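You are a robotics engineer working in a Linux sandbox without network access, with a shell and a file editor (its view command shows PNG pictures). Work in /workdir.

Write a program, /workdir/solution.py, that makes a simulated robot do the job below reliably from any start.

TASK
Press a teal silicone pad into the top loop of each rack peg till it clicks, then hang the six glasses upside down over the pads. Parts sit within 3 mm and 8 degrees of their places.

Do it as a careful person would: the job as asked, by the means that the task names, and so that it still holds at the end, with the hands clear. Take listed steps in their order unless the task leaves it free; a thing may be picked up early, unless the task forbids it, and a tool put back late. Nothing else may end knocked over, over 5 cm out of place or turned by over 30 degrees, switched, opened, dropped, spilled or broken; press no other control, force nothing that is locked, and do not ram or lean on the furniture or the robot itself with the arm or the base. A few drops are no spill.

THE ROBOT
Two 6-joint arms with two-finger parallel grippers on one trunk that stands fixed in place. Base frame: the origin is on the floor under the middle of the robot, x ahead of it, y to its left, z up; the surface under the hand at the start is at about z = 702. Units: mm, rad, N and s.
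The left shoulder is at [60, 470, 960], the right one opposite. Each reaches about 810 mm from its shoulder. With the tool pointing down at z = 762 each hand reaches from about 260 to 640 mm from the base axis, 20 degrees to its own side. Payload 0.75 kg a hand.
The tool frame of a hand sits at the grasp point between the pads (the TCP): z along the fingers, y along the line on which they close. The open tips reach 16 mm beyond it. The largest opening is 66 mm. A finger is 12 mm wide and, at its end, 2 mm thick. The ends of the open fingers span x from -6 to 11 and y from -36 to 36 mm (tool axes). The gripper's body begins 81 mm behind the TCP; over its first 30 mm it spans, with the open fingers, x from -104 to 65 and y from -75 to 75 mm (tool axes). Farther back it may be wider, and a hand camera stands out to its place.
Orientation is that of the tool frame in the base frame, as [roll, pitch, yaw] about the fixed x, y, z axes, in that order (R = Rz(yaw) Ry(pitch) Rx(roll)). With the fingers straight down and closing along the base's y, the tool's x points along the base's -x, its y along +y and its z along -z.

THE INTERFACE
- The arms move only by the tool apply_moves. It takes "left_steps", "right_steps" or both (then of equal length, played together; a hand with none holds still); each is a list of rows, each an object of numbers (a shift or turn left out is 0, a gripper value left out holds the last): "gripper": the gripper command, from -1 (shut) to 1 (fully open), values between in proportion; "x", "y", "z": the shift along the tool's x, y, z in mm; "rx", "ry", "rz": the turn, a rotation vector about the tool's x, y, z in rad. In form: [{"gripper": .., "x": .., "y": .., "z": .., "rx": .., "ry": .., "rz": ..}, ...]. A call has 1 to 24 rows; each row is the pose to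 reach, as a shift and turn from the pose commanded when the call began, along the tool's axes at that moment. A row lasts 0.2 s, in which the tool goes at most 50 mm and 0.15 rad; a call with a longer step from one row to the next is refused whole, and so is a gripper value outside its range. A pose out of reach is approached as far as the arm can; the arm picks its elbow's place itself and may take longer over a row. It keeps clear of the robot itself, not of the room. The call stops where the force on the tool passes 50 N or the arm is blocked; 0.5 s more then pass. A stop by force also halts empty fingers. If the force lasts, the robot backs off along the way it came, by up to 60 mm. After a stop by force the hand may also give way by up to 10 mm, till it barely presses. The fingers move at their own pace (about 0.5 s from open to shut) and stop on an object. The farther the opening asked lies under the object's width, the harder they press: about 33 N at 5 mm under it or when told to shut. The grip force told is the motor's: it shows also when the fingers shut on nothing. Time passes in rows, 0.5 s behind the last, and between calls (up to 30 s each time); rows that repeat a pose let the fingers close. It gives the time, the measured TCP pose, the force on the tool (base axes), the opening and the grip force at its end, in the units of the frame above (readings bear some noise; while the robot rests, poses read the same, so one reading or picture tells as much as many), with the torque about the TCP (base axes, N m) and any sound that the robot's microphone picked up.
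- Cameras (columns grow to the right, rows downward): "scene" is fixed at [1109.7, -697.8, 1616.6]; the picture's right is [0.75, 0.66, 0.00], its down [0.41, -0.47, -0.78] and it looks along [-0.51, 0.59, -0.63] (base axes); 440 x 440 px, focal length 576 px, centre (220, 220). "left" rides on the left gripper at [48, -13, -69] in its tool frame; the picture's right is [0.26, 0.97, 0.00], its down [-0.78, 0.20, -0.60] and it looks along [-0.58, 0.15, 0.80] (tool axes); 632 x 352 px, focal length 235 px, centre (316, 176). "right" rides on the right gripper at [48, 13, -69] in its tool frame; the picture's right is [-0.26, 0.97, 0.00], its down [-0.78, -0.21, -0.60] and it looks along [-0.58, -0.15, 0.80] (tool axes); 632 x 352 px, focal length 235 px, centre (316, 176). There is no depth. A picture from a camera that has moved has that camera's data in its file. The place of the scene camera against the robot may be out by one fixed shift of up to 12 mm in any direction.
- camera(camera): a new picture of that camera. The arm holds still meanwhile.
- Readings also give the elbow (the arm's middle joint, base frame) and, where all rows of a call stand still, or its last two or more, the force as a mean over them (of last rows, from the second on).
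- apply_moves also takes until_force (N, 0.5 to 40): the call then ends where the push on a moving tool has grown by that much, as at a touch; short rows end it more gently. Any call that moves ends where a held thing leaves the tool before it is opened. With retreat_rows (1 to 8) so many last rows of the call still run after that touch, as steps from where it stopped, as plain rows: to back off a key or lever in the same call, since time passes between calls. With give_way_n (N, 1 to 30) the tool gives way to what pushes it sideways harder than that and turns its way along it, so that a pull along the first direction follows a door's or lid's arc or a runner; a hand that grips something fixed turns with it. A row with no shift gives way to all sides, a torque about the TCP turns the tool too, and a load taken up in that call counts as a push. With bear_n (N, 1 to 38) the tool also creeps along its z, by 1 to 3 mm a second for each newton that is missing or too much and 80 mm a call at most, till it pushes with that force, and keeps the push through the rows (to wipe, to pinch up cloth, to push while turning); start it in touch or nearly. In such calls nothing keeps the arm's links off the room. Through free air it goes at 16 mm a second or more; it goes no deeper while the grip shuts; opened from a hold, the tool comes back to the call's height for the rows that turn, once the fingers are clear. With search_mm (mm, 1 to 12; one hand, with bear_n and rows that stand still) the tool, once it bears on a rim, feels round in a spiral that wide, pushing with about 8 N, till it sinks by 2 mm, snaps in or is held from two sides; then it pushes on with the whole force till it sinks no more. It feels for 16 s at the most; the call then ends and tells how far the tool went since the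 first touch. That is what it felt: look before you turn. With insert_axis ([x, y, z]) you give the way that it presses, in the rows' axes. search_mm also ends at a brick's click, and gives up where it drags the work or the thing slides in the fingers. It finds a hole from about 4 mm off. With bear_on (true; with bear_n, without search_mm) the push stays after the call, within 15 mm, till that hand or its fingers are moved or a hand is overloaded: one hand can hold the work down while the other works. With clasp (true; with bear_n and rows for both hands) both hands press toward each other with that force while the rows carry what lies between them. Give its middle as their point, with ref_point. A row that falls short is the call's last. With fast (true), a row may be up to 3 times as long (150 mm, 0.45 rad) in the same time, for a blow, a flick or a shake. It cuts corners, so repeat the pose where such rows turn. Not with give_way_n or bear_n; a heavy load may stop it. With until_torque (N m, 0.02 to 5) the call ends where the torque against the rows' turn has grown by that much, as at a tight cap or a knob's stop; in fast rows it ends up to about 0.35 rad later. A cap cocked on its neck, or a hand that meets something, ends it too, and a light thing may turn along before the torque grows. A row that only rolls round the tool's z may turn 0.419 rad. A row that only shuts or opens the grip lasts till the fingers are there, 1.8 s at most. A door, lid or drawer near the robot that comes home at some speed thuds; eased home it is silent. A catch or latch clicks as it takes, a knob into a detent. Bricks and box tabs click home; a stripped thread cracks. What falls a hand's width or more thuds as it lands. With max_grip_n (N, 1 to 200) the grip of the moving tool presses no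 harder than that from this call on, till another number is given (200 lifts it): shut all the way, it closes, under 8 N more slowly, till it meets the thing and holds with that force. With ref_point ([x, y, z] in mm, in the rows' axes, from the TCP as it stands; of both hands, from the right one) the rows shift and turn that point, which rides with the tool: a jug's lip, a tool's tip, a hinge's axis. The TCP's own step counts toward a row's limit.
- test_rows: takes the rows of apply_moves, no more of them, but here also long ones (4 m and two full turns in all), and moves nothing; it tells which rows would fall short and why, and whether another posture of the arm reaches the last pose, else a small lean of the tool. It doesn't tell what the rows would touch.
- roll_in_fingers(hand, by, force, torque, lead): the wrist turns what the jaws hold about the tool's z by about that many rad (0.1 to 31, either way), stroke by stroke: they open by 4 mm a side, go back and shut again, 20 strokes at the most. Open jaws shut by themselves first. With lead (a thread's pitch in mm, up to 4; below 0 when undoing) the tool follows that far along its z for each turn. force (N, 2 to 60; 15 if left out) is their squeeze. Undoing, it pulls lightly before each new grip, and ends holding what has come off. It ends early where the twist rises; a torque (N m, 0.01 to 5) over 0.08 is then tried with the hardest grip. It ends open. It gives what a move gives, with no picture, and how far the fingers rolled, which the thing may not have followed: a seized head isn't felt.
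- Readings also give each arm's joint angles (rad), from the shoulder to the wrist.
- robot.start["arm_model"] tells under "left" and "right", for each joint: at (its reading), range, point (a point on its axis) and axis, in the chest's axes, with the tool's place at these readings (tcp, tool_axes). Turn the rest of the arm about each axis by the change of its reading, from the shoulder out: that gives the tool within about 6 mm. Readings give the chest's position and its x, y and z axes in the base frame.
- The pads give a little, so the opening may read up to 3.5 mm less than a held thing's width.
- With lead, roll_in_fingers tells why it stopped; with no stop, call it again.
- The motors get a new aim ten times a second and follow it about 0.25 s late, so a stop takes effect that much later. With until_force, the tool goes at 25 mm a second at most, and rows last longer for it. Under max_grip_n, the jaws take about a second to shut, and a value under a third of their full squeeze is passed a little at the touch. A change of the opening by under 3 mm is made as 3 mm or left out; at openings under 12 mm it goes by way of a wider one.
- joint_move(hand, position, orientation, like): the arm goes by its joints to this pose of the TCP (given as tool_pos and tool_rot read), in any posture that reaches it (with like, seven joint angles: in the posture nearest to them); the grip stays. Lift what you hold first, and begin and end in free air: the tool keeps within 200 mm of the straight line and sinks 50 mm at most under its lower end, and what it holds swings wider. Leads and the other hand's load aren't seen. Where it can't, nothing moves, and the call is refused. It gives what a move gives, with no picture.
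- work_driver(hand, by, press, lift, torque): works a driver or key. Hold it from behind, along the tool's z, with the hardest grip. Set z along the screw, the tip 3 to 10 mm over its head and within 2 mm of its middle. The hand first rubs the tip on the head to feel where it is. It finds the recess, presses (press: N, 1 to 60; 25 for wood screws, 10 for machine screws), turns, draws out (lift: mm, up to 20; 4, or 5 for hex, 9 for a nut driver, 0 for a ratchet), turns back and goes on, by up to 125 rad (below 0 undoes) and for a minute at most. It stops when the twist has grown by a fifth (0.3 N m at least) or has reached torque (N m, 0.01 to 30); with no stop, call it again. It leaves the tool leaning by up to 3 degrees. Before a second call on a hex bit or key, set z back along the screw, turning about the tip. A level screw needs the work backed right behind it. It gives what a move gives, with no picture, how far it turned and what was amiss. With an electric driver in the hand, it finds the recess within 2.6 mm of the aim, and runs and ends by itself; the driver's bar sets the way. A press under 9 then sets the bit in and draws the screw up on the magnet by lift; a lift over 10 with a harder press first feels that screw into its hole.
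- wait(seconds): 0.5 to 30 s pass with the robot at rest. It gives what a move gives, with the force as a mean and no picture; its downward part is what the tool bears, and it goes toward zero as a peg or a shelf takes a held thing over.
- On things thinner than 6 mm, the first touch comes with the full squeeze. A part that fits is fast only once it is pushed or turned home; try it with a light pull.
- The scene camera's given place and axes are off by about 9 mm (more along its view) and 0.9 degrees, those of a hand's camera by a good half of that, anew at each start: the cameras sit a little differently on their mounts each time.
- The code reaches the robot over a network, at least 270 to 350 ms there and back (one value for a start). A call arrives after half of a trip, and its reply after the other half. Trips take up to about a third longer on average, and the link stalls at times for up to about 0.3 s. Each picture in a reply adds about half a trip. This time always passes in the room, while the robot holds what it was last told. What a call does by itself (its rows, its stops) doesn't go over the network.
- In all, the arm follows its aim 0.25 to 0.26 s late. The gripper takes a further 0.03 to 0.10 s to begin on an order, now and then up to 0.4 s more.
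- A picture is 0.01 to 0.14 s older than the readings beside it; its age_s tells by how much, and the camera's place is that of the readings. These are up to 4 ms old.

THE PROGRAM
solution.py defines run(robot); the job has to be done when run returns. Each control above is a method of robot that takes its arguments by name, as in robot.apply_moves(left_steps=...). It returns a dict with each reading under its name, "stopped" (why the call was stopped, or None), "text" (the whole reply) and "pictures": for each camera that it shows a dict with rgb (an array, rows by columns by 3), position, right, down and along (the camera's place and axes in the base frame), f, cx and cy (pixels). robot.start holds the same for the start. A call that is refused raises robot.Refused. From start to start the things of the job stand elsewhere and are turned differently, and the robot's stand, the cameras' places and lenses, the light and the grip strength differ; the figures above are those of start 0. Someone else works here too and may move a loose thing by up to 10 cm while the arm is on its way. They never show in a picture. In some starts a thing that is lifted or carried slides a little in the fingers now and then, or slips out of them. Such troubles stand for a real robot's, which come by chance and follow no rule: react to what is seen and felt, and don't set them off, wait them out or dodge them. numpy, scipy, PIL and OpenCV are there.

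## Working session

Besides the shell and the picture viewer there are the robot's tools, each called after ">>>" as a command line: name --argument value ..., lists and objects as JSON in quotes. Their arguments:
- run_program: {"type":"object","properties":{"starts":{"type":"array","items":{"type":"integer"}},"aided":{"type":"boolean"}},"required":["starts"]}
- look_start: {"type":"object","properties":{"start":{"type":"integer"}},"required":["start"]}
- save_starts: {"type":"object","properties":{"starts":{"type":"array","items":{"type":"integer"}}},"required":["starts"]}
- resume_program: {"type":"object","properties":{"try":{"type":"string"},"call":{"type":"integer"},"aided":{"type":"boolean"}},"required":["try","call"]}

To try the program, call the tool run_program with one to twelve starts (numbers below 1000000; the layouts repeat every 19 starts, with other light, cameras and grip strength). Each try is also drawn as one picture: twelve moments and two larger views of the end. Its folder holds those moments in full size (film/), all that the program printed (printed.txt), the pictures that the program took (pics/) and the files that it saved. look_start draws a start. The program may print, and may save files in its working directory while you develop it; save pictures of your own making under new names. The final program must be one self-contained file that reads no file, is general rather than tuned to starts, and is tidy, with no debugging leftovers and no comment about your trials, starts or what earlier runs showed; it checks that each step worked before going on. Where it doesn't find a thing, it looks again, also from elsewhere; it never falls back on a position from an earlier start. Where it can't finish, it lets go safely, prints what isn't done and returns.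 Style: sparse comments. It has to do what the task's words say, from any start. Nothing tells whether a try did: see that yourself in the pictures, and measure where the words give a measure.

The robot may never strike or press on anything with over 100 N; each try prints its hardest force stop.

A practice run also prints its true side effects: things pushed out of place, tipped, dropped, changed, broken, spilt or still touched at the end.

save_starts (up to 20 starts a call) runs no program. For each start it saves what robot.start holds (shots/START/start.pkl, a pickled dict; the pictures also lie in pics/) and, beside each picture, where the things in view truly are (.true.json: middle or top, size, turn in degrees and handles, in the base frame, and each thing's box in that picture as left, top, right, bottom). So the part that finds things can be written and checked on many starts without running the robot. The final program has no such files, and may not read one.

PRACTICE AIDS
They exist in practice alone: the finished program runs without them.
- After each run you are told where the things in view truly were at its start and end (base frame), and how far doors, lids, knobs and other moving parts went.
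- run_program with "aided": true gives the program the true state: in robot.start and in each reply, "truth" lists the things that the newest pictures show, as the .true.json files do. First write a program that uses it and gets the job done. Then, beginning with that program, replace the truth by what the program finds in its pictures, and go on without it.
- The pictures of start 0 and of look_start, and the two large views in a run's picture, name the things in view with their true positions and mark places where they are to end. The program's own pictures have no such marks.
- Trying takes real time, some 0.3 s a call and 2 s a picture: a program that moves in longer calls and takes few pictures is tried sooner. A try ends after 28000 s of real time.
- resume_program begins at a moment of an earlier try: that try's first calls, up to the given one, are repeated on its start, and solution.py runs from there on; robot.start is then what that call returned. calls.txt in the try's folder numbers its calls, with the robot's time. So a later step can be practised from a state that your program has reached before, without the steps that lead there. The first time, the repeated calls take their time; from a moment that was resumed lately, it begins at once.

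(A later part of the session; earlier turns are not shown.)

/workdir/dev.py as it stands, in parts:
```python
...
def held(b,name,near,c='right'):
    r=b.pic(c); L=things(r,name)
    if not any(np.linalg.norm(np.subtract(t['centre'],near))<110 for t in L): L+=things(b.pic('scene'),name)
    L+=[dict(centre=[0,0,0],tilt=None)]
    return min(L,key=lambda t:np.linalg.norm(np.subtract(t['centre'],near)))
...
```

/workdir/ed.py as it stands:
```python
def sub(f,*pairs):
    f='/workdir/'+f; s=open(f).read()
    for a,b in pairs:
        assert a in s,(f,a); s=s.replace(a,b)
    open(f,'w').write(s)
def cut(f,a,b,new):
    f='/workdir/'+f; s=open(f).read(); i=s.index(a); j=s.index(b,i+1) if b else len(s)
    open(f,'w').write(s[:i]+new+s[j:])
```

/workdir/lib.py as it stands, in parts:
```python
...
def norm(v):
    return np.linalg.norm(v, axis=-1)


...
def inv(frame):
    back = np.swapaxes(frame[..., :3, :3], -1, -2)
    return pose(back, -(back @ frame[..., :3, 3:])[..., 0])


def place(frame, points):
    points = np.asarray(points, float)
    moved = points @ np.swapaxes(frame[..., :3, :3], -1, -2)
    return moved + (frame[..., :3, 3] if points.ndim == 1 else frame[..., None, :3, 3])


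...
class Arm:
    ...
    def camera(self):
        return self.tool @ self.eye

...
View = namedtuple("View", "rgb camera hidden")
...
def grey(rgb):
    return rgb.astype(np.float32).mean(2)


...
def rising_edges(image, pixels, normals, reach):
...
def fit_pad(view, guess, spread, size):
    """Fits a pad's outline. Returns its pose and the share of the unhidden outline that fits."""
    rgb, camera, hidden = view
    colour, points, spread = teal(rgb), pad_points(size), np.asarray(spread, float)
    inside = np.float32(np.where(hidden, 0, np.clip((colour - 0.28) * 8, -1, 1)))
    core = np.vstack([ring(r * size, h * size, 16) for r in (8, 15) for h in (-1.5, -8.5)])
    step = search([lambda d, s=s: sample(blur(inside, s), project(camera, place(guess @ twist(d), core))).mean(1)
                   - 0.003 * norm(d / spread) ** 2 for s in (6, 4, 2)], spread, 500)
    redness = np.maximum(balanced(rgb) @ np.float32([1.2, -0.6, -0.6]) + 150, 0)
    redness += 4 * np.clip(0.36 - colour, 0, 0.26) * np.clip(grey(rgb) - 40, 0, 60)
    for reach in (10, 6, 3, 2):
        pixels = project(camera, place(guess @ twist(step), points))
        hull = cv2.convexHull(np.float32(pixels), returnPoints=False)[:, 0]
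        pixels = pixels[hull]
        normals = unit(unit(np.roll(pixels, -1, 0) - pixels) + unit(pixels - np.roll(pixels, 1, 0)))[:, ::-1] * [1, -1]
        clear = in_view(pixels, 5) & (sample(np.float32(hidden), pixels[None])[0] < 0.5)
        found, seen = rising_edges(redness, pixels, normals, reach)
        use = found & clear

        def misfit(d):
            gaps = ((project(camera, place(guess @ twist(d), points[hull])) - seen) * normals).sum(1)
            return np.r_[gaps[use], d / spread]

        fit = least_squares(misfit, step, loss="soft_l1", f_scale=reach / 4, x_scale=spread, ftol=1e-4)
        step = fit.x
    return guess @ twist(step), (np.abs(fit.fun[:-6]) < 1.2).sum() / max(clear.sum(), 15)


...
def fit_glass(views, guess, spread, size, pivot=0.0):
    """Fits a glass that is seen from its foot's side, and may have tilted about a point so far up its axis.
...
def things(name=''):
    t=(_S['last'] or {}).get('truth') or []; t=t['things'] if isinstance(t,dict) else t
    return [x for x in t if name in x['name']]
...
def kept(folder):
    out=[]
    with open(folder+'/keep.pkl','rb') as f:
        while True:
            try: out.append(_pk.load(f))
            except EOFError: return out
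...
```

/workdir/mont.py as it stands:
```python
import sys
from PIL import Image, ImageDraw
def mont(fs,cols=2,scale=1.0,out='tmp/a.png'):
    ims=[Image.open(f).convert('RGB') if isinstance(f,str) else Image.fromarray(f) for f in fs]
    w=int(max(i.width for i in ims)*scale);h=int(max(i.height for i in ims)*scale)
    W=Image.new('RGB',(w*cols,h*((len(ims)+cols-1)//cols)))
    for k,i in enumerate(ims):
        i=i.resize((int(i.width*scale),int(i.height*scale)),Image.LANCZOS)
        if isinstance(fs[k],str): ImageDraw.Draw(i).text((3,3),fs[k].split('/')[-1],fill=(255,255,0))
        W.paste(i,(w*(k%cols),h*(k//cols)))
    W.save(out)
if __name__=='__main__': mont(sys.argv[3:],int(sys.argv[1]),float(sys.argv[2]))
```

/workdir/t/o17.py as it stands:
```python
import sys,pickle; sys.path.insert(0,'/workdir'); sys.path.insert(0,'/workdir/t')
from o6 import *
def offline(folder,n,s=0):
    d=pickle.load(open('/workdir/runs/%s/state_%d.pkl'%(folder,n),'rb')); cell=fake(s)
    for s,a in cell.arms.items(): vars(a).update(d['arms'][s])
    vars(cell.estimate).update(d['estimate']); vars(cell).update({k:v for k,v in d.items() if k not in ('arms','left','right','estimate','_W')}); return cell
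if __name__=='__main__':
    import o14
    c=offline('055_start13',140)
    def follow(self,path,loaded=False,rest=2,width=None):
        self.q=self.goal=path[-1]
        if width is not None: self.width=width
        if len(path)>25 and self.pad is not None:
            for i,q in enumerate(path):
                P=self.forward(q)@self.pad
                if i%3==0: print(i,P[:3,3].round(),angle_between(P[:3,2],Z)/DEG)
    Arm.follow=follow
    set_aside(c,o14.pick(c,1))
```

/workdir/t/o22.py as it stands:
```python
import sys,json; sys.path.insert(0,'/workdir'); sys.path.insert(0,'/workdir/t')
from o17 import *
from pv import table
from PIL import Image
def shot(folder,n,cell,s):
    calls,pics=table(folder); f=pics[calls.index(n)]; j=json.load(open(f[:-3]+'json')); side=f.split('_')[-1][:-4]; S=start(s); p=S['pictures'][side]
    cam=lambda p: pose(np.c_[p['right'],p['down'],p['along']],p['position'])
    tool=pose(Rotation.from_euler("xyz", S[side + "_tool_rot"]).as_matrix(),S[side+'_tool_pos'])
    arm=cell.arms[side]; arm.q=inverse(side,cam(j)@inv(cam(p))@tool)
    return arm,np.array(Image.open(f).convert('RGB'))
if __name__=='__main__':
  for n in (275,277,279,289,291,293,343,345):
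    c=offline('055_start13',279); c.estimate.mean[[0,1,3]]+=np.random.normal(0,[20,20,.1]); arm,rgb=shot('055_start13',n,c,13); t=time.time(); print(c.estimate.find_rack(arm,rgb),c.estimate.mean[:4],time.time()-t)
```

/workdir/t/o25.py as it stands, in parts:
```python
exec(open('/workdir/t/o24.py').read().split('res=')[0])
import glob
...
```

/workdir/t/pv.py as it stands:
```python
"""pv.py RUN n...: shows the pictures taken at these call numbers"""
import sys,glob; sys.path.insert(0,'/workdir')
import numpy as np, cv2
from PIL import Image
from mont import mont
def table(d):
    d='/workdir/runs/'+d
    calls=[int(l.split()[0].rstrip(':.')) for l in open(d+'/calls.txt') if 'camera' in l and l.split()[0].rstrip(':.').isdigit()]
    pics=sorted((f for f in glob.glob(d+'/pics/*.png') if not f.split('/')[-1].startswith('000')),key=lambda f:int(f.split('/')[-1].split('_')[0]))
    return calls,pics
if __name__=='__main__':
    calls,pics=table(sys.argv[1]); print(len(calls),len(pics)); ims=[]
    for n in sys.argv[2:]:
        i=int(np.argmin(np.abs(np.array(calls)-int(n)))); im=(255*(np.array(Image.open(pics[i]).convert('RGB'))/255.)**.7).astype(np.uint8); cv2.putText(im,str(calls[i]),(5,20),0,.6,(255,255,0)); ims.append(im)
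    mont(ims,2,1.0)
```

```bash
cd /workdir && grep -h "under" runs/063_*/log.txt runs/055_*/log.txt runs/05[08]_*/log.txt runs/048*/log.txt| awk '{print $1,$4}' | tr '\n' ';'; python - <<'EOF'
import sys; sys.path.insert(0,'/workdir/t'); sys.path.insert(0,'/workdir')
from pv import *
ims=[]
for d,n in (('063_start8',368),('063_start8',409),('063_start17',702),('063_start0',582)):
    calls,pics=table(d); i=int(np.argmin(np.abs(np.array(calls)-n))); im=np.array(Image.open(pics[i]).convert('RGB')); cv2.putText(im,d+' '+str(calls[i]),(5,20),0,.6,(255,255,0)); ims.append(im)
mont(ims,2,1.0)
EOF
```

```text
582 0.29;580 0.48;774 0.4;492 0.39;702 0.3;714 0.44;368 0.28;409 0.17;450 0.22;491 0.21;532 0.23;654 0.26;519 0.41;674 0.39;737 0.5;443 0.46;677 0.32;739 0.0;741 no;793 0.0;795 no;814 0.0;816 no;402 0.39;635 0.45;411 0.38;557 0.43;616 0.31;654 0.48;489 0.5;738 0.46;848 0.4;448 0.41;648 0.42;726 0.43;
```

View /workdir/tmp/a.png

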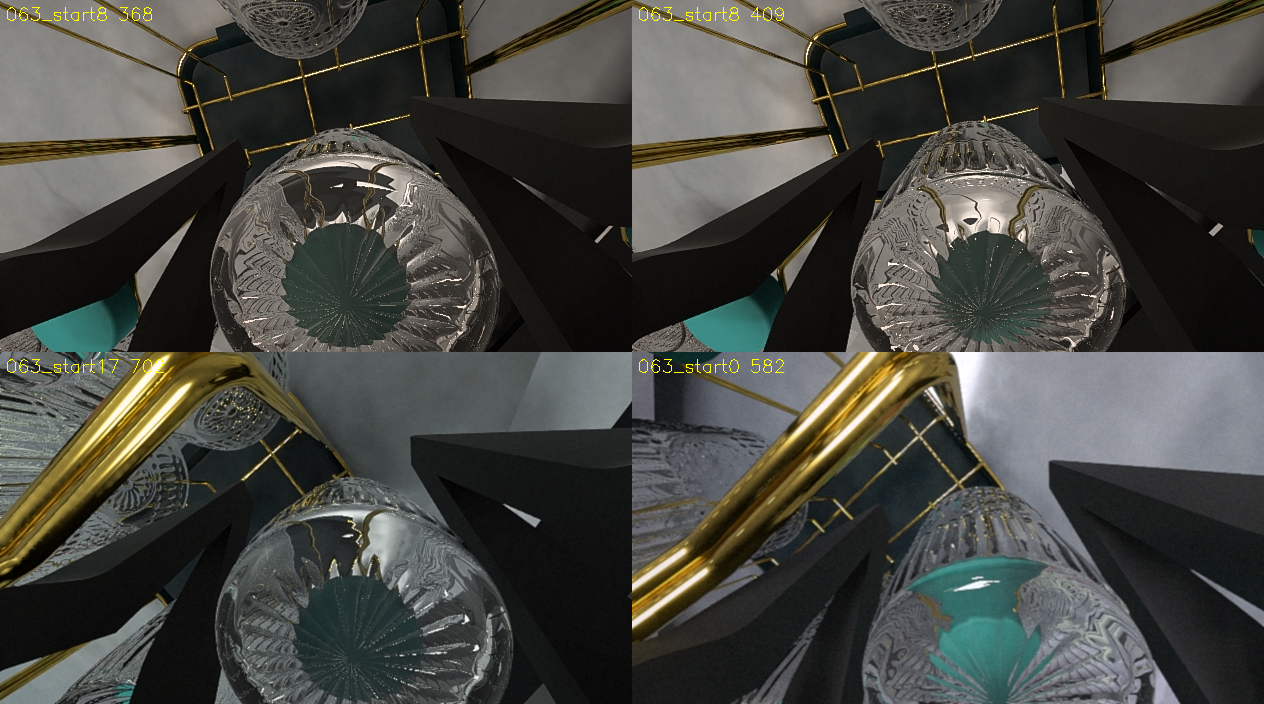

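```bash
cd /workdir && ./L 063_start0 | awk '$1>=494 && $1<=610' | cut -c1-200; cat > t/o26.py <<'EOF'
import sys,glob; sys.path.insert(0,'/workdir')
from lib import *
import pickle
D=[]
for run in sorted(glob.glob('/workdir/runs/0[456]*')):
    try: K=kept(run)
    except Exception: continue
    for k in K:
        if k['tag'] in('hung','ingrip') and 'spread' in k:
            v=View(*k['view']); g=k['guess']
            if g[2,2]>-0.9: continue
            s,_=fit_glass([v],g,(0.005, 0.005, 0.001, 9, 9, 1),k['size']) if k['tag']=='hung' else (g,0)
            s,q=fit_glass([v],s,k['spread'],k['size'])
            D.append(dict(run=run.split('/')[-1],n=k['n'],tag=k['tag'],view=tuple(v),seen=s,q=q,size=k['size'],truth=k['truth'],W=k['W']))
pickle.dump(D,open('/workdir/tmp/under.pkl','wb')); print(len(D))
EOF
time python t/o26.py
```

```text
494 1025 hung [0.31 -0.91 0. ] [0.05 -0.45] 0.55 off [-0.99 -1.02]
494 1025 TRUEOFF 4 [-1.85 -1.26] err [0.86 0.24] tilt 180 rack [(384.0, -229.0, -119.0)]
495 1029 glass [507.5 434.5 703.29] lean 4.01
499 1039 rim [507.5 434.5 703.29] [(([-0.5 , 0.25, -1.9 ]), 0.52)]
499 1039 true embossed [507.0, 433.0, 754.0] est-true [2.08 0.34 -3.6 ] tilt 0 yaw -70.0
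501 1042 rim [507. 434.75 701.39] [(([0.25, 0.25, 0. ]), 0.44)]
503 1044 rim [507. 434.75 701.39] [(([0.25, 0.25, 0. ]), 0.42)]
505 1049 pinch 3.4
505 1049 handover 320.0 120.0 170 70.0 15.0 0.35 [0.18 0.8 1.95 1.48 1.8 1.92] [1.05 0.87 1.31 1.7 0.55 -0.78]
506 1052 ! stopped in row 8 (left hand): the held thing left the tool; the commanded pose is now the measured one thud
506 1052 FAILED the left arm was stopped in row 8 (left hand): the held thing left the tool; the commanded pose is now the measured one
509 1057 by pads [0. 0. -0.18 0.09 -0.5 0. ] [0.91]
509 1057 true glass rack [384.0, -229.0, 816.0] est-true [0.67 -0.32 -3.13] tilt 0 yaw -119.0
547 1130 survey 18 pads [] glasses [[552.0, 226.0], [695.0, 385.0], [758.0, 224.0]]
547 1130 hang 0 26.25 5.51 0.53
550 1138 hung [16.66 1.03 -1.56] [-0.34 -1.69] 0.16 off None
550 1138 TRUEOFF 0 [1.95 -1.09] err None tilt 180 rack [(384.0, -229.0, -119.0)]
551 1142 glass [695. 385. 701.36] lean 4.01
554 1150 rim [695. 385. 701.36] [(([-0.5 , 0.25, 0. ]), 0.6)]
554 1150 true embossed [694.0, 382.0, 754.0] est-true [2.27 0.69 -3.63] tilt 0 yaw 76.0
556 1153 rim [694.5 385.25 701.36] [(([-0.5 , 0.25, 0. ]), 0.54)]
558 1156 rim [694.5 385.25 701.36] [(([-0.5 , 0.25, 0. ]), 0.52)]
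560 1160 pinch 3.7
560 1160 handover 280.0 120.0 170 90.0 15.0 0.36 [0.22 0.71 2.49 1.78 1.76 -1.75] [1.07 0.86 1.26 1.27 0.7 -0.94]
562 1171 offered 3.7
565 1176 foot 100 [-1.4 -1.74 0.11 2.37 0.15 -2.08] 0.55
567 1179 foot 70 [0.75 -0.01 -0.58 -0.99 2.04 1.37] 0.61
569 1183 foot 35 [0.34 0.15 0.12 0.39 -0.85 0.5 ] 0.63
571 1188 at [-0.36 0.11 -0. -0.17 0.23 0.4 ]
574 1195 hang 0 26.25 5.51 0.53
579 1211 held [0.42 2.73 0.03 -4.94 0.22 3.38] 0.42 59.7
581 1218 down [1.84 0.51 7.08] -1.0 [1.8 -0.3 2.3]
582 1218 held [0.81 2.98 0.02 -5.01 0.49 3.7 ] 0.59 59.7
582 1218 under 0.29
582 1218 off None
584 1223 FAILED a glass doesn't come to rest on its pad
586 1229 by pads [0. 0. -0.38 0.88 0.79 0. ] [0.78]
586 1229 true glass rack [384.0, -229.0, 816.0] est-true [-0.36 1.1 -3.19] tilt 0 yaw -119.0
599 1258 ! stopped in row 7 (right hand): the held thing left the tool; the commanded pose is now the measured one thud
599 1258 FAILED the right arm was stopped in row 7 (right hand): the held thing left the tool; the commanded pose is now the measured one
601 1260 by pads [0. 0. 0.35 0.11 -0.5 0. ] [0.91]
601 1260 true glass rack [384.0, -229.0, 816.0] est-true [1.07 0.41 -3.2 ] tilt 0 yaw -119.0
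602 1264 ! None crash
423
real	1m12.612s
user	1m10.518s
sys	0m4.493s
```

```bash
cd /workdir && ./L 063_start14 | awk '$1>=262 && $1<=470' | cut -c1-170 | grep -v "true\|shows"; echo; grep -h "held \[[^]]* [^]]* [^]]* [^]]* [^]]* [^]]*\] 0\.[0-9]* [56]" runs/0[56]*/log.txt | awk '{print $NF}' | sort | uniq -c | tr '\n' ';'
```

```text
265 571 pad right [257.02 -115.73 714.43] [-1.79 0.34 0.39] 1.0 lean 0.0 
269 577 between [2.94 1.34 -3.83] 0.54
270 580 FAILED a pad has moved
272 584 find [46, 188, 190, 38]
299 635 survey 12 pads [[258.0, -116.0], [260.0, -48.0], [278.0, -469.0], [269.0, -403.0]] glasses [[437.0, 259.0], [646.0, 361.0], [556.0, 199.0], [522.0, 438.0], [718.0
302 642 find [59, 195, 197, 42]
304 647 pad right [259.54 -48.32 714.67] [-0.68 0.16 0.71] 1.0 lean 0.0 
307 652 between [-0.1 0.36 0.22] 1.0
308 654 gripped 31.7
310 656 held [0.02 0.15 -0.13] 1.0 31.7
310 656 press 2
313 664 held [-0.2 0.05 0.48] 1.0 32.2
318 674 push 5 [2.12 1.37 4.29] [2.4 -0.1 16.5] 32.2
319 676 push 12 [2.11 1.63 4.21] [1.7 0.6 20. ] 32.2
320 678 ! None snap
320 678 push 19 [1.89 1.14 3.02] [2.7 -0.4 24.4] 32.2
326 691 pad right [257.11 -115.49 714.03] [-0.49 0.18 0.22] 1.0 lean 0.0 
330 697 between [2.53 1.39 -3.46] 0.58
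331 699 gripped 31.7
333 702 held [-3.25 0.11 3.48] 1.0 31.7
333 702 press 3
336 708 held [-0.18 -0.03 0.22] 0.82 31.7
339 715 push 5 [0.76 0.87 4.13] [2.3 1.2 15.7] 32.2
340 717 push 12 [0.88 1.17 3.93] [-3.2 -4.4 18.2] 32.2
341 719 ! None snap
341 719 push 19 [0.7 0.98 2.82] [4.2 2.6 28.2] 32.2
347 733 pad right [277.55 -468.01 715.54] [-0.18 1.28 1.85] 1.0 lean 15.0 
349 736 between [-0.24 0.21 -0.45] 1.0
350 738 gripped 31.7
352 741 held [-0.35 0.09 -0.43] 1.0 31.7
352 741 press 4
355 748 held [0.18 -0.1 -0.33] 1.0 31.7
358 755 push 5 [0.22 1.08 2.65] [-2.1 -1.9 10.5] 32.2
359 757 push 12 [0.33 1.18 2.44] [1.6 -1.4 18.3] 32.2
360 759 push 19 [0.58 1.25 2.19] [1.8 0. 24.7] 32.2
361 761 ! None snap
361 761 push 26 [0.71 1. 1.09] [1.4 -1.1 30.7] 32.2
367 773 pad right [269.14 -401.75 715.38] [-0.06 1.32 1.33] 1.0 lean 15.0 
369 776 between [0.16 0.3 0.08] 1.0
370 779 gripped 31.7
372 782 held [0.32 0.09 -0.33] 1.0 31.7
372 782 press 5
375 789 held [0.13 -0.07 -0.12] 0.94 32.2
380 798 push 5 [2.11 1.9 3.14] [-1.7 -2.6 14.2] 32.2
381 800 push 12 [2.21 1.9 2.94] [-0.4 -0.5 19. ] 32.2
382 802 push 19 [2.66 1.82 2.3 ] [-1.7 -2.7 24.9] 32.2
383 804 push 26 [3.06 1.9 1.21] [-0.6 -3.3 29.3] 32.2
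384 806 push 33 [3.79 1.72 0.5 ] [0.7 -2.1 32.9] 32.2
385 807 push 39 [3.72 1.64 -0.23] [-2.7 -4.4 37.9] 32.2
388 812 held [-0.42 0.14 0.94] 0.9 32.2
391 819 push 5 [0.99 0.41 3.03] [-1.4 -1.4 10.3] 32.2
392 821 push 12 [0.78 0.49 2.54] [1.5 -1.3 16. ] 32.2
393 822 push 19 [1.13 0.13 1.62] [-0.6 -2.4 22.2] 32.2
394 824 push 26 [1.13 0.22 1.52] [0.4 -3. 27.8] 32.2
395 826 push 33 [1.35 0.33 1.31] [0.5 -3. 38.9] 32.2
396 828 push 39 [1.47 0.66 -0.02] [-1.9 -3.6 40.7] 32.2
399 833 held [-0.22 0.13 1.43] 0.97 32.2
403 841 push 5 [0.46 0.79 2.52] [-1.9 -1.3 11.1] 32.2
404 842 push 12 [0.35 0.49 0.63] [-2.7 -0.9 17.1] 32.2
405 844 push 19 [0.42 0.5 0.55] [-0.5 1. 23.3] 32.2
406 846 push 26 [0.54 0.6 0.43] [-2. -3.2 30.7] 32.2
407 848 push 33 [1.06 0.81 0.02] [-2.1 -2.7 37.8] 32.2
408 850 push 39 [1.2 0.56 -1.12] [-0.9 -2.1 39.5] 32.5
411 855 held [-0.52 0.12 3.75] 0.84 32.5
416 864 push 5 [0.23 0.23 1.12] [1. 1.3 12.7] 32.5
417 866 push 12 [0.53 0.67 0.91] [-1. -0.9 18.4] 32.5
418 868 push 19 [0.53 0.68 0.6 ] [-3.6 -1.2 24. ] 32.5
419 870 push 26 [0.97 0.68 -2.21] [-1.2 -1.4 26.8] 32.5
420 872 push 33 [0.77 0.57 -5.2 ] [-0.7 0.4 24.5] 32.5
422 877 FAILED a pad doesn't click in
422 877 aside [258. -106. 714.29] lean 15.03
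424 883 ! stopped in row 5 (right hand): the force on the tool passed its limit at 65 N (the readings are from after the stop); the commanded pose is now the measured one
425 884 FAILED the right arm was stopped in row 5 (right hand): the force on the tool passed its limit at 65 N (the readings are from after the stop); the commanded pose 
425 884 aside [258. -106. 714.29] lean 15.03
427 888 ! stopped in row 6 (right hand): the force on the tool passed its limit at 55 N (the readings are from after the stop); the commanded pose is now the measured one
428 889 FAILED the right arm was stopped in row 6 (right hand): the force on the tool passed its limit at 55 N (the readings are from after the stop); the commanded pose 
428 889 aside [258. -106. 714.29] lean 15.03
435 905 find [43, 48, 49, 42]
437 908 find [41, 178, 176, 48]
466 968 survey 12 pads [[258.0, -108.0]] glasses [[437.0, 259.0], [646.0, 361.0], [557.0, 199.0], [522.0, 438.0], [718.0, 218.0], [404.0, 397.0]]
469 975 find [38, 147, 147, 34]

      8 59.7;      3 60.2;      8 60.5;      4 60.8;      1 61.0;      7 61.3;      2 61.5;      3 61.6;      1 61.9;      1 62.0;      4 62.2;      1 62.4;      2 62.6;      1 62.7;      7 62.8;      8 62.9;     10 63.0;      3 63.1;     15 63.2;     10 63.4;      3 63.5;      8 63.6;      5 63.7;      8 63.8;      1 63.9;      8 64.0;      1 64.2;      2 65.5;      1 65.8;      6 66.1;
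```

```bash
cd /workdir && ./L 063_start14 | awk '$1>=466 && $1<=500' | cut -c1-170 ; python t/pv.py 063_start14 269 375 388 399 411 480
```

```text
466 968 survey 12 pads [[258.0, -108.0]] glasses [[437.0, 259.0], [646.0, 361.0], [557.0, 199.0], [522.0, 438.0], [718.0, 218.0], [404.0, 397.0]]
469 975 find [38, 147, 147, 34]
469 975 true glass rack [379.0, -205.0, 811.0] est-true [1.22 0.21 -0.46] tilt 0 yaw -119.0
469 975 shows 0.0
471 980 pad right [257.39 -106.87 714.42] [-0.78 0.64 0.1 ] 0.94 lean 0.0 
474 984 between [2.93 1.13 -3.29] 0.58
475 987 gripped 31.7
477 989 held [-4.33 0.08 3.76] 1.0 31.7
477 989 press 5
480 996 held [-1.2 1.12 2.65] 0.64 32.2
483 1002 push 5 [1.03 0.84 3.37] [-1.3 -4. 16. ] 32.2
484 1004 push 12 [1.04 0.95 3.26] [-0.9 -0.9 22.8] 32.2
485 1006 push 19 [1.05 1.05 3.16] [-1.1 -2.1 28.5] 32.2
486 1008 push 26 [0.97 1.03 2.96] [0.1 -1.6 32. ] 32.2
487 1010 push 33 [0.81 1.16 2.24] [0.8 -1.5 35.9] 32.2
488 1012 push 39 [0.94 1.09 1.62] [1. -0.3 36.9] 32.2
491 1017 held [1.15 -1.05 -1.37] 0.97 32.2
496 1026 push 5 [0.59 0.39 3.31] [2.8 0.3 15.2] 32.2
497 1028 push 12 [0.58 0.36 3.1 ] [0.4 -1.6 19.1] 32.2
498 1029 push 19 [0.48 0.45 2.91] [1. -1.2 23.6] 32.2
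499 1031 ! None snap
499 1031 push 26 [0.04 0.12 2.03] [2.3 1.5 31.7] 32.2
194 194
```

View /workdir/tmp/a.png

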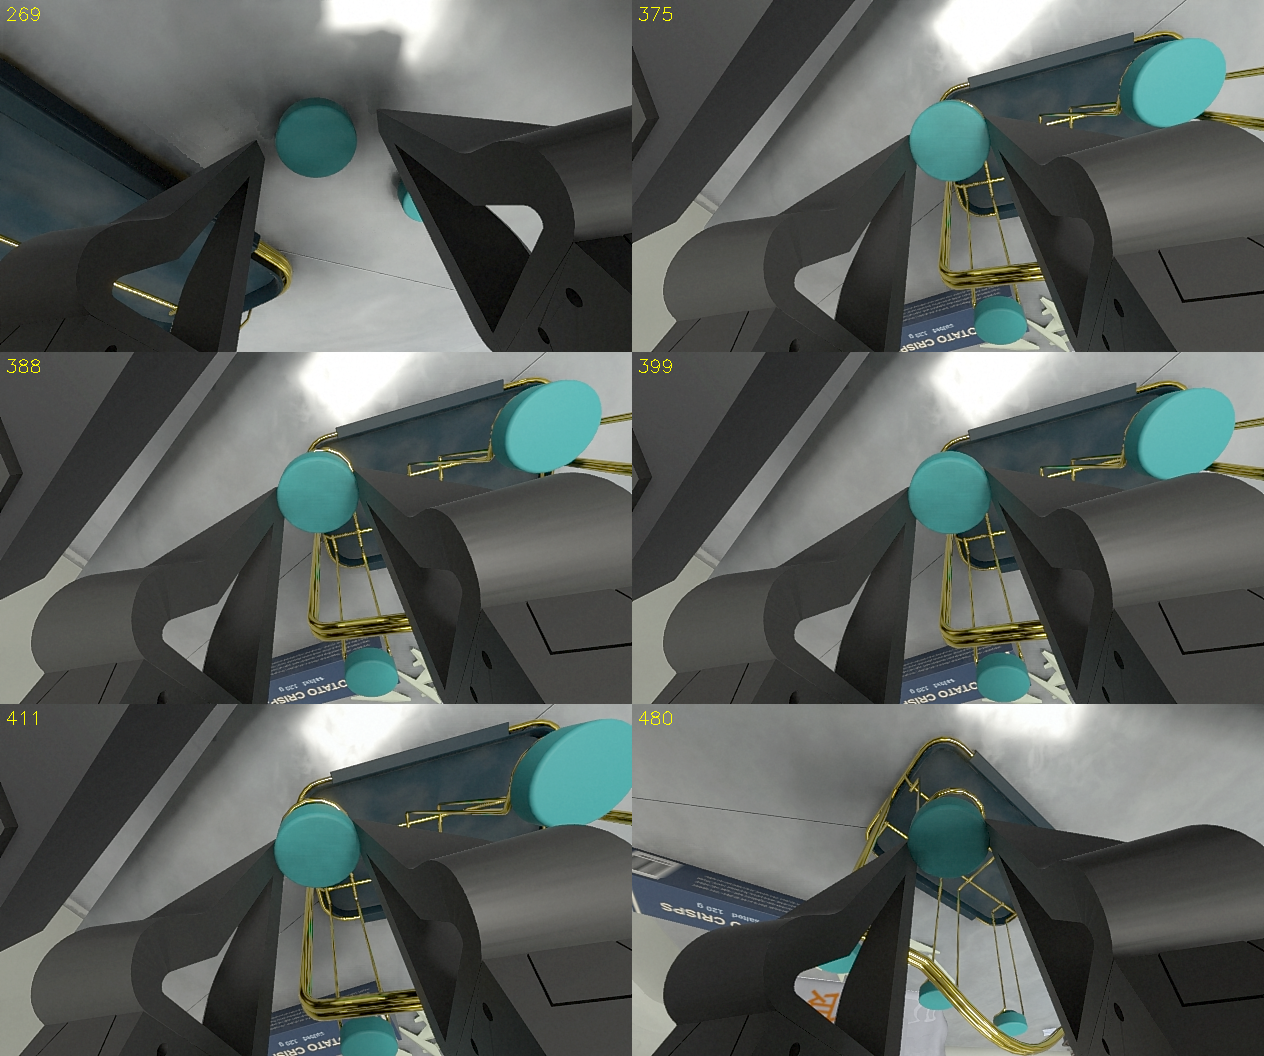

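```bash
cd /workdir && python - <<'EOF'
from ed import *
sub('src/e_pad.py',('''    redness += 4 * np.clip(0.36 - colour, 0, 0.26) * np.clip(grey(rgb) - 40, 0, 60)
    for reach in (10, 6, 3, 2):
''','''    for reach, by_hue in ((10, 250), (6, 250), (3, 100), (2, 0)):
'''),('rising_edges(redness, pixels, normals, reach)','rising_edges(redness + by_hue * np.clip(0.36 - colour, 0, 0.26), pixels, normals, reach)'))
EOF
python build.py; cat > t/o24.py <<'EOF'
import sys; sys.path.insert(0,'/workdir'); sys.path.insert(0,'/workdir/t')
from lib import *
R=[];B=[]
for run in ('063_start0','063_start14','063_start17','063_start8','062_start0','062_start14','055_start4','055_start6'):
    A=kept('/workdir/runs/'+run); K=[k for k in A if k['tag']=='held']
    for a,b in zip(K,K[1:]):
        if b['n']-a['n']>5 or (run,a['n']) in (('062_start14',373),('062_start14',558)): continue
        P=[]
        for k in (a,b):
            v=View(*k['view']); s,q=fit_pad(v,k['seen'] if k is a else v.camera@P[0],(0.002,0.002,0.002,2.5,0.7,1.5),k['size']); P.append(inv(v.camera)@s)
        R.append(np.r_[(inv(P[0])@P[1])[:3,3],q])
        if norm(R[-1][:3])>1.2 or q<.75: print(run,b['n'],R[-1])
    K=[k for k in A if k['tag'] in('pad','between')]
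    for a,b in zip(K,K[1:]):
        if b['tag']=='between':
            s,q=fit_pad(View(*b['view']),a['seen'],(0.002, 0.002, 0.002, 1.5, 1.5, 1),a['size']); r=np.r_[(s-a['seen'])[:3,3],q]
            if q>0: B.append(r)
            if norm(r[:3])>1.5 or q<.8: print('between',run,b['n'],r)
for r in (R,B):
    r=np.array(r); print(len(r),'mean',r.mean(0),'sd',r.std(0),'max',np.abs(r).max(0),r[:,3].min())
EOF
python t/o24.py; for f in runs/06[23]*/log.txt runs/055*/log.txt runs/050*/log.txt; do grep -h "press \|push 5 " $f | sed 's/\[ */[/g' | awk '/press/{p=$4;next}{printf "p%s%s,%s,%s ",p,$5,$6,$7}END{print ""}'; done; head -5 runs/063_start14/calls.txt | cut -c1-300
```

```text
063_start0 294 [-0.31  0.06 -3.69  0.89]
063_start0 330 [-1.11  0.11  1.76  0.91]
063_start0 373 [-1.08  0.2   1.93  0.97]
between 063_start0 91 [ 0.35 -1.17  2.52  0.92]
between 063_start0 195 [ 0. -0. -0.  0.]
between 063_start0 233 [ 0.02 -0.14 -1.93  1.  ]
063_start14 480 [-0.89  0.69  2.22  0.79]
between 063_start14 148 [-0.16  0.85 -1.25  1.  ]
between 063_start17 102 [ 0.  0. -0.  0.]
between 063_start17 306 [-0.5  -0.87 -1.38  0.94]
063_start8 169 [-0.14  0.19  0.14  0.69]
063_start8 216 [-0.3   0.07 -3.82  0.94]
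063_start8 282 [-0.73  0.16  1.25  1.  ]
062_start0 226 [-0.83 -0.04  1.55  0.97]
062_start0 245 [-0.7   0.1   1.15  0.97]
062_start0 348 [0.34 0.31 1.59 0.97]
between 062_start0 110 [-0.68 -0.35 -1.5   0.98]
between 062_start0 278 [-0.  0.  0.  0.]
between 062_start0 342 [ 0.   -0.43 -1.92  1.  ]
062_start14 322 [-0.6   0.08  1.14  1.  ]
between 062_start14 130 [ 0. -0. -0.  0.]
055_start4 431 [-0.22  0.22  1.43  0.86]
between 055_start4 82 [-0.2  -1.72  1.82  0.98]
between 055_start6 293 [-0.8  -0.2   1.29  1.  ]
48 mean [-0.26  0.05  0.44  0.94] sd [0.31 0.13 1.02 0.08] max [1.11 0.69 3.82 1.  ] 0.6875
91 mean [-0.15 -0.04 -0.19  0.98] sd [0.32 0.37 0.76 0.02] max [0.86 1.72 2.52 1.  ] 0.9230769230769231
p0[1.52,0.13,1.53] p1[0.62,-0.19,3.06] p2[1.2,-0.8,3.54] p3[-0.07,0.14,1.4 p4[-0.13,0.1,0.79] p5[-0.62,0.73,4.38] 
p0[-0.02,1.18,3.11] p1[1.84,1.42,3.58] p2[0.77,-0.18,2.62] p3[2.07,2.53,4.31] 
p0[0.23,0.83,3.54] p1[-0.42,0.84,3.32] p2[0.27,0.54,5.57] 
p0[0.2,-0.25,1.88] p1[-0.07,-0.43,1.81] p3[-0.21,1.18,2.81] p4[0.98,1.01,1.73] 
p0[1.83,0.81,3.29] p1[0.58,-0.32,3.51] p2[2.12,1.37,4.29] p3[0.76,0.87,4.13] p4[0.22,1.08,2.65] p5[2.11,1.9,3.14] p5[0.99,0.41,3.03] p5[0.46,0.79,2.52] p5[0.23,0.23,1.12] p5[1.03,0.84,3.37] p5[0.59,0.39,3.31] 
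p0[0.49,0.45,3.32] p1[0.62,0.15,3.35] p2[-0.04,0.08,3.99] p3[0.7,0.47,2.91] p4[0.57,1.04,3.02] p5[-0.93,0.34,2.96] 
p0[0.72,0.57,3.21] p1[1.78,0.35,3.06] p2[-0.04,0.09,2.65] p3[1.59,0.95,4.65] p4[0.72,0.85,2.43] p5[-0.93,-0.17,4.19] 
p0[0.46,-0.35,1.79] p1[0.47,0.55,2.54] p2[0.73,-0.23,4.3 p3[0.26,0.57,0.67] 
p0[-0.8,-0.12,2.98] p1[0.06,0.03,3.37] p2[0.99,-0.29,3.15] p3[0.2,0.67,3.48] p4[0.27,-0.95,-5.48] p4[1.74,2.05,-0.73] p4[0.89,0.9,-3.12] p4[0.12,0.43,-1.46] p4[-0.09,0.77,2.26] p5[0.25,0.99,4.3 
p0[-0.78,1.6,2.99] p1[1.04,0.74,2.5 p2[1.44,-0.74,3.33] p3[1.13,1.99,3.49] p4[0.46,0.08,3.21] p5[1.15,1.64,3.65] 
p5,[1.53,0.71 p12,[1.59,0.68 p19,[1.8,0.69 
p5,[0.39,1.17 p12,[0.51,1.11 p19,[0.62,1.13 p26,[0.41,1.07 
p5,[0.61,-0.43 p12,[0.72,-0.44 p19,[0.42,-0.55 
1 2.7 s apply_moves
2 4.5 s apply_moves
3 4.9 s camera
4 6.8 s apply_moves
5 7.2 s camera
```

```bash
cd /workdir && cat > t/e26.py <<'EOF'
def _run(robot):
    robot.camera(camera='right'); robot.camera(camera='scene')
    print([(t['name'],t['centre'],t['tilt'],t.get('yaw')) for t in things('rack')+things('silicone')])
EOF
python build.py t/e26.py
```

```text
(no output)
```

>>> resume_program --try "063_start14" --call 423 --aided true

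```text
start 14: the program ran to its end; ended at 882 s after 2 calls; force stops 0; side effects: drip tray was pushed out of place; peg pad is still touched; peg pad is still touched; picture: runs/064_start14/film.png
truly, at the start (base frame, mm): embossed glass middle [410.0, 402.0, 749.0], turned -104.0 degrees; embossed glass middle [528.0, 443.0, 749.0], turned -64.0 degrees; embossed glass middle [444.0, 263.0, 749.0], turned -15.0 degrees; embossed glass middle [564.0, 204.0, 749.0], turned 24.0 degrees; embossed glass middle [653.0, 365.0, 749.0], turned 98.0 degrees; embossed glass middle [725.0, 223.0, 749.0], turned 86.0 degrees; silicone pad middle [457.0, -197.0, 705.0], turned -126.0 degrees; silicone pad middle [433.0, 13.0, 705.0], turned 116.0 degrees; silicone pad middle [363.0, -257.0, 705.0], turned 82.0 degrees; silicone pad middle [433.0, 126.0, 705.0], turned 74.0 degrees; silicone pad middle [438.0, -79.0, 705.0], turned -30.0 degrees; silicone pad middle [489.0, -284.0, 705.0], turned -123.0 degrees; glass rack middle [579.0, 20.0, 811.0], turned -84.0 degrees; drip tray middle [579.0, 20.0, 705.0], turned -84.0 degrees; folded paper middle [587.0, -280.0, 702.0], its own corners [[584.0, -217.0, 710.0], [584.0, -343.0, 697.0], [592.0, -343.0, 697.0], [590.0, -217.0, 710.0]], 100% lying open
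truly, at the end (base frame, mm): embossed glass middle [410.0, 402.0, 749.0], turned -104.0 degrees; embossed glass middle [528.0, 443.0, 749.0], turned -64.0 degrees; embossed glass middle [444.0, 263.0, 749.0], turned -15.0 degrees; embossed glass middle [564.0, 204.0, 749.0], turned 24.0 degrees; embossed glass middle [653.0, 365.0, 749.0], turned 98.0 degrees; embossed glass middle [725.0, 223.0, 749.0], turned 86.0 degrees; silicone pad middle [425.0, -249.0, 866.0], turned -125.0 degrees; silicone pad middle [272.0, -94.0, 788.0], turned 44.0 degrees; silicone pad middle [356.0, -107.0, 866.0], turned 20.0 degrees; silicone pad middle [312.0, -191.0, 866.0], turned 146.0 degrees; silicone pad middle [469.0, -165.0, 866.0], turned -6.0 degrees; silicone pad middle [383.0, -331.0, 866.0], turned -112.0 degrees; glass rack middle [373.0, -212.0, 811.0], turned -117.0 degrees; drip tray middle [373.0, -213.0, 705.0], turned -117.0 degrees; folded paper middle [587.0, -280.0, 702.0], its own corners [[584.0, -217.0, 710.0], [584.0, -343.0, 697.0], [592.0, -343.0, 697.0], [590.0, -217.0, 710.0]], 100% lying open; folded paper middle [686.0, -198.0, 703.0], its own corners [[614.0, -236.0, 697.0], [718.0, -211.0, 697.0], [695.0, -165.0, 697.0], [611.0, -231.0, 697.0]], 100% lying open
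truly, parts that move: tea box flap turns from 0 (shut) to 160 (open) degrees: 128.7 at the start, 128.7 to 128.7 on the way, 128.7 at the end
[('glass rack', [373.0, -212.0, 811.0], 0, -117.0), ('silicone pad', [425.0, -249.0, 866.0], 0, -125.0), ('silicone pad', [272.0, -94.0, 788.0], 9, 44.0), ('silicone pad', [356.0, -107.0, 866.0], 0, 20.0), ('silicone pad', [312.0, -191.0, 866.0], 0, 146.0), ('silicone pad', [469.0, -165.0, 866.0], 0, -6.0), ('silicone pad', [383.0, -331.0, 866.0], 0, -112.0)]
```

```bash
cd /workdir && python - <<'EOF'
import sys,glob; sys.path.insert(0,'/workdir')
from lib import *
from mont import mont
from PIL import Image
fs=sorted(glob.glob('runs/064_start14/pics/*.png')); print(fs)
ims=[cv2.resize(np.array(Image.open(f).convert('RGB')),None,fx=1,fy=1) for f in fs[-2:]]
ims=[cv2.copyMakeBorder(i,0,440-i.shape[0],0,632-i.shape[1],0) for i in ims]
mont(ims,2,1.0)
for k in kept('runs/063_start14'):
    if k['tag']=='press':
        r=[t for t in k['truth'] if 'rack' in t['name']]
        print(k['n'],k['rack'][:3,3],[(t['centre'],t['yaw']) for t in r],[(t['centre'],t['tilt']) for t in k['truth'] if 'silicone' in t['name'] and t['centre'][2]>868])
EOF
```

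```text
['runs/064_start14/pics/476_right.png', 'runs/064_start14/pics/477_scene.png']
```

View /workdir/tmp/a.png

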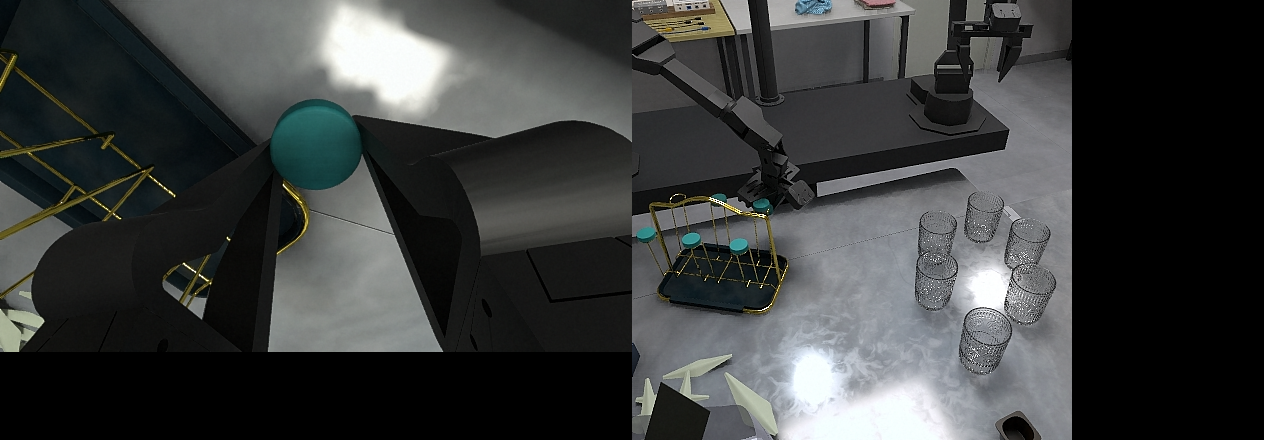

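```bash
cd /workdir && ./L 063_start14 | grep "true glass rack" | cut -c1-150 | head -8; python - <<'EOF'
import sys; sys.path.insert(0,'/workdir'); sys.path.insert(0,'/workdir/t')
from o22 import *
K=[k for k in kept('runs/063_start14') if k['tag']=='held' and 370<k['n']<420]
c=offline('063_start14',365)
for k in K:
    v=View(*k['view']); held=c.right.eye@inv(v.camera)@k['seen']; print(k['n'],held[:3,3],held[:3,2],[(t['centre'],t['tilt']) for t in k['truth'] if 'silicone' in t['name'] and t['centre'][2]>868],place(inv(k['W']),place(k['seen'],-8*Z)))
EOF
```

```text
18 29 true glass rack [579.0, 20.0, 811.0] est-true [-6.76 0.89 3.89] tilt 0 yaw -84.0
191 417 true glass rack [579.0, 20.0, 811.0] est-true [0.63 0.32 0.38] tilt 0 yaw -84.0
207 456 true glass rack [387.0, -223.0, 811.0] est-true [1.01 -0.48 -0.02] tilt 0 yaw -117.0
272 584 true glass rack [390.0, -222.0, 811.0] est-true [1.14 -1.38 -0.78] tilt 0 yaw -116.0
302 642 true glass rack [390.0, -222.0, 811.0] est-true [1.37 -1.41 -0.83] tilt 0 yaw -116.0
437 908 true glass rack [379.0, -205.0, 811.0] est-true [2.1 -0.2 -0.47] tilt 0 yaw -119.0
469 975 true glass rack [379.0, -205.0, 811.0] est-true [1.22 0.21 -0.46] tilt 0 yaw -119.0
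814 1768 true glass rack [380.0, -204.0, 811.0] est-true [2.05 0.09 -0.2 ] tilt 0 yaw -118.0
372 [3.6  0.09 7.48] [ 0.26  0.   -0.97] [] [ 276.61 -398.31  764.03]
375 [3.45 0.03 7.56] [ 0.26  0.   -0.97] [([289.0, -283.0, 878.0], 0)] [ 291.24 -283.04  877.02]
388 [4.12 0.17 6.75] [ 0.26  0.   -0.97] [([290.0, -282.0, 877.0], 10)] [ 292.94 -281.8   876.47]
399 [4.7  0.31 5.43] [ 0.26  0.   -0.97] [([290.0, -280.0, 877.0], 11)] [ 291.95 -279.31  876.39]
411 [6.19 0.44 1.94] [ 0.26  0.   -0.97] [([442.0, -257.0, 870.0], 3), ([289.0, -282.0, 878.0], 17), ([372.0, -115.0, 873.0], 3), ([329.0, -199.0, 875.0], 3), ([400.0, -339.0, 873.0], 3)] [ 291.22 -281.79  876.77]
```

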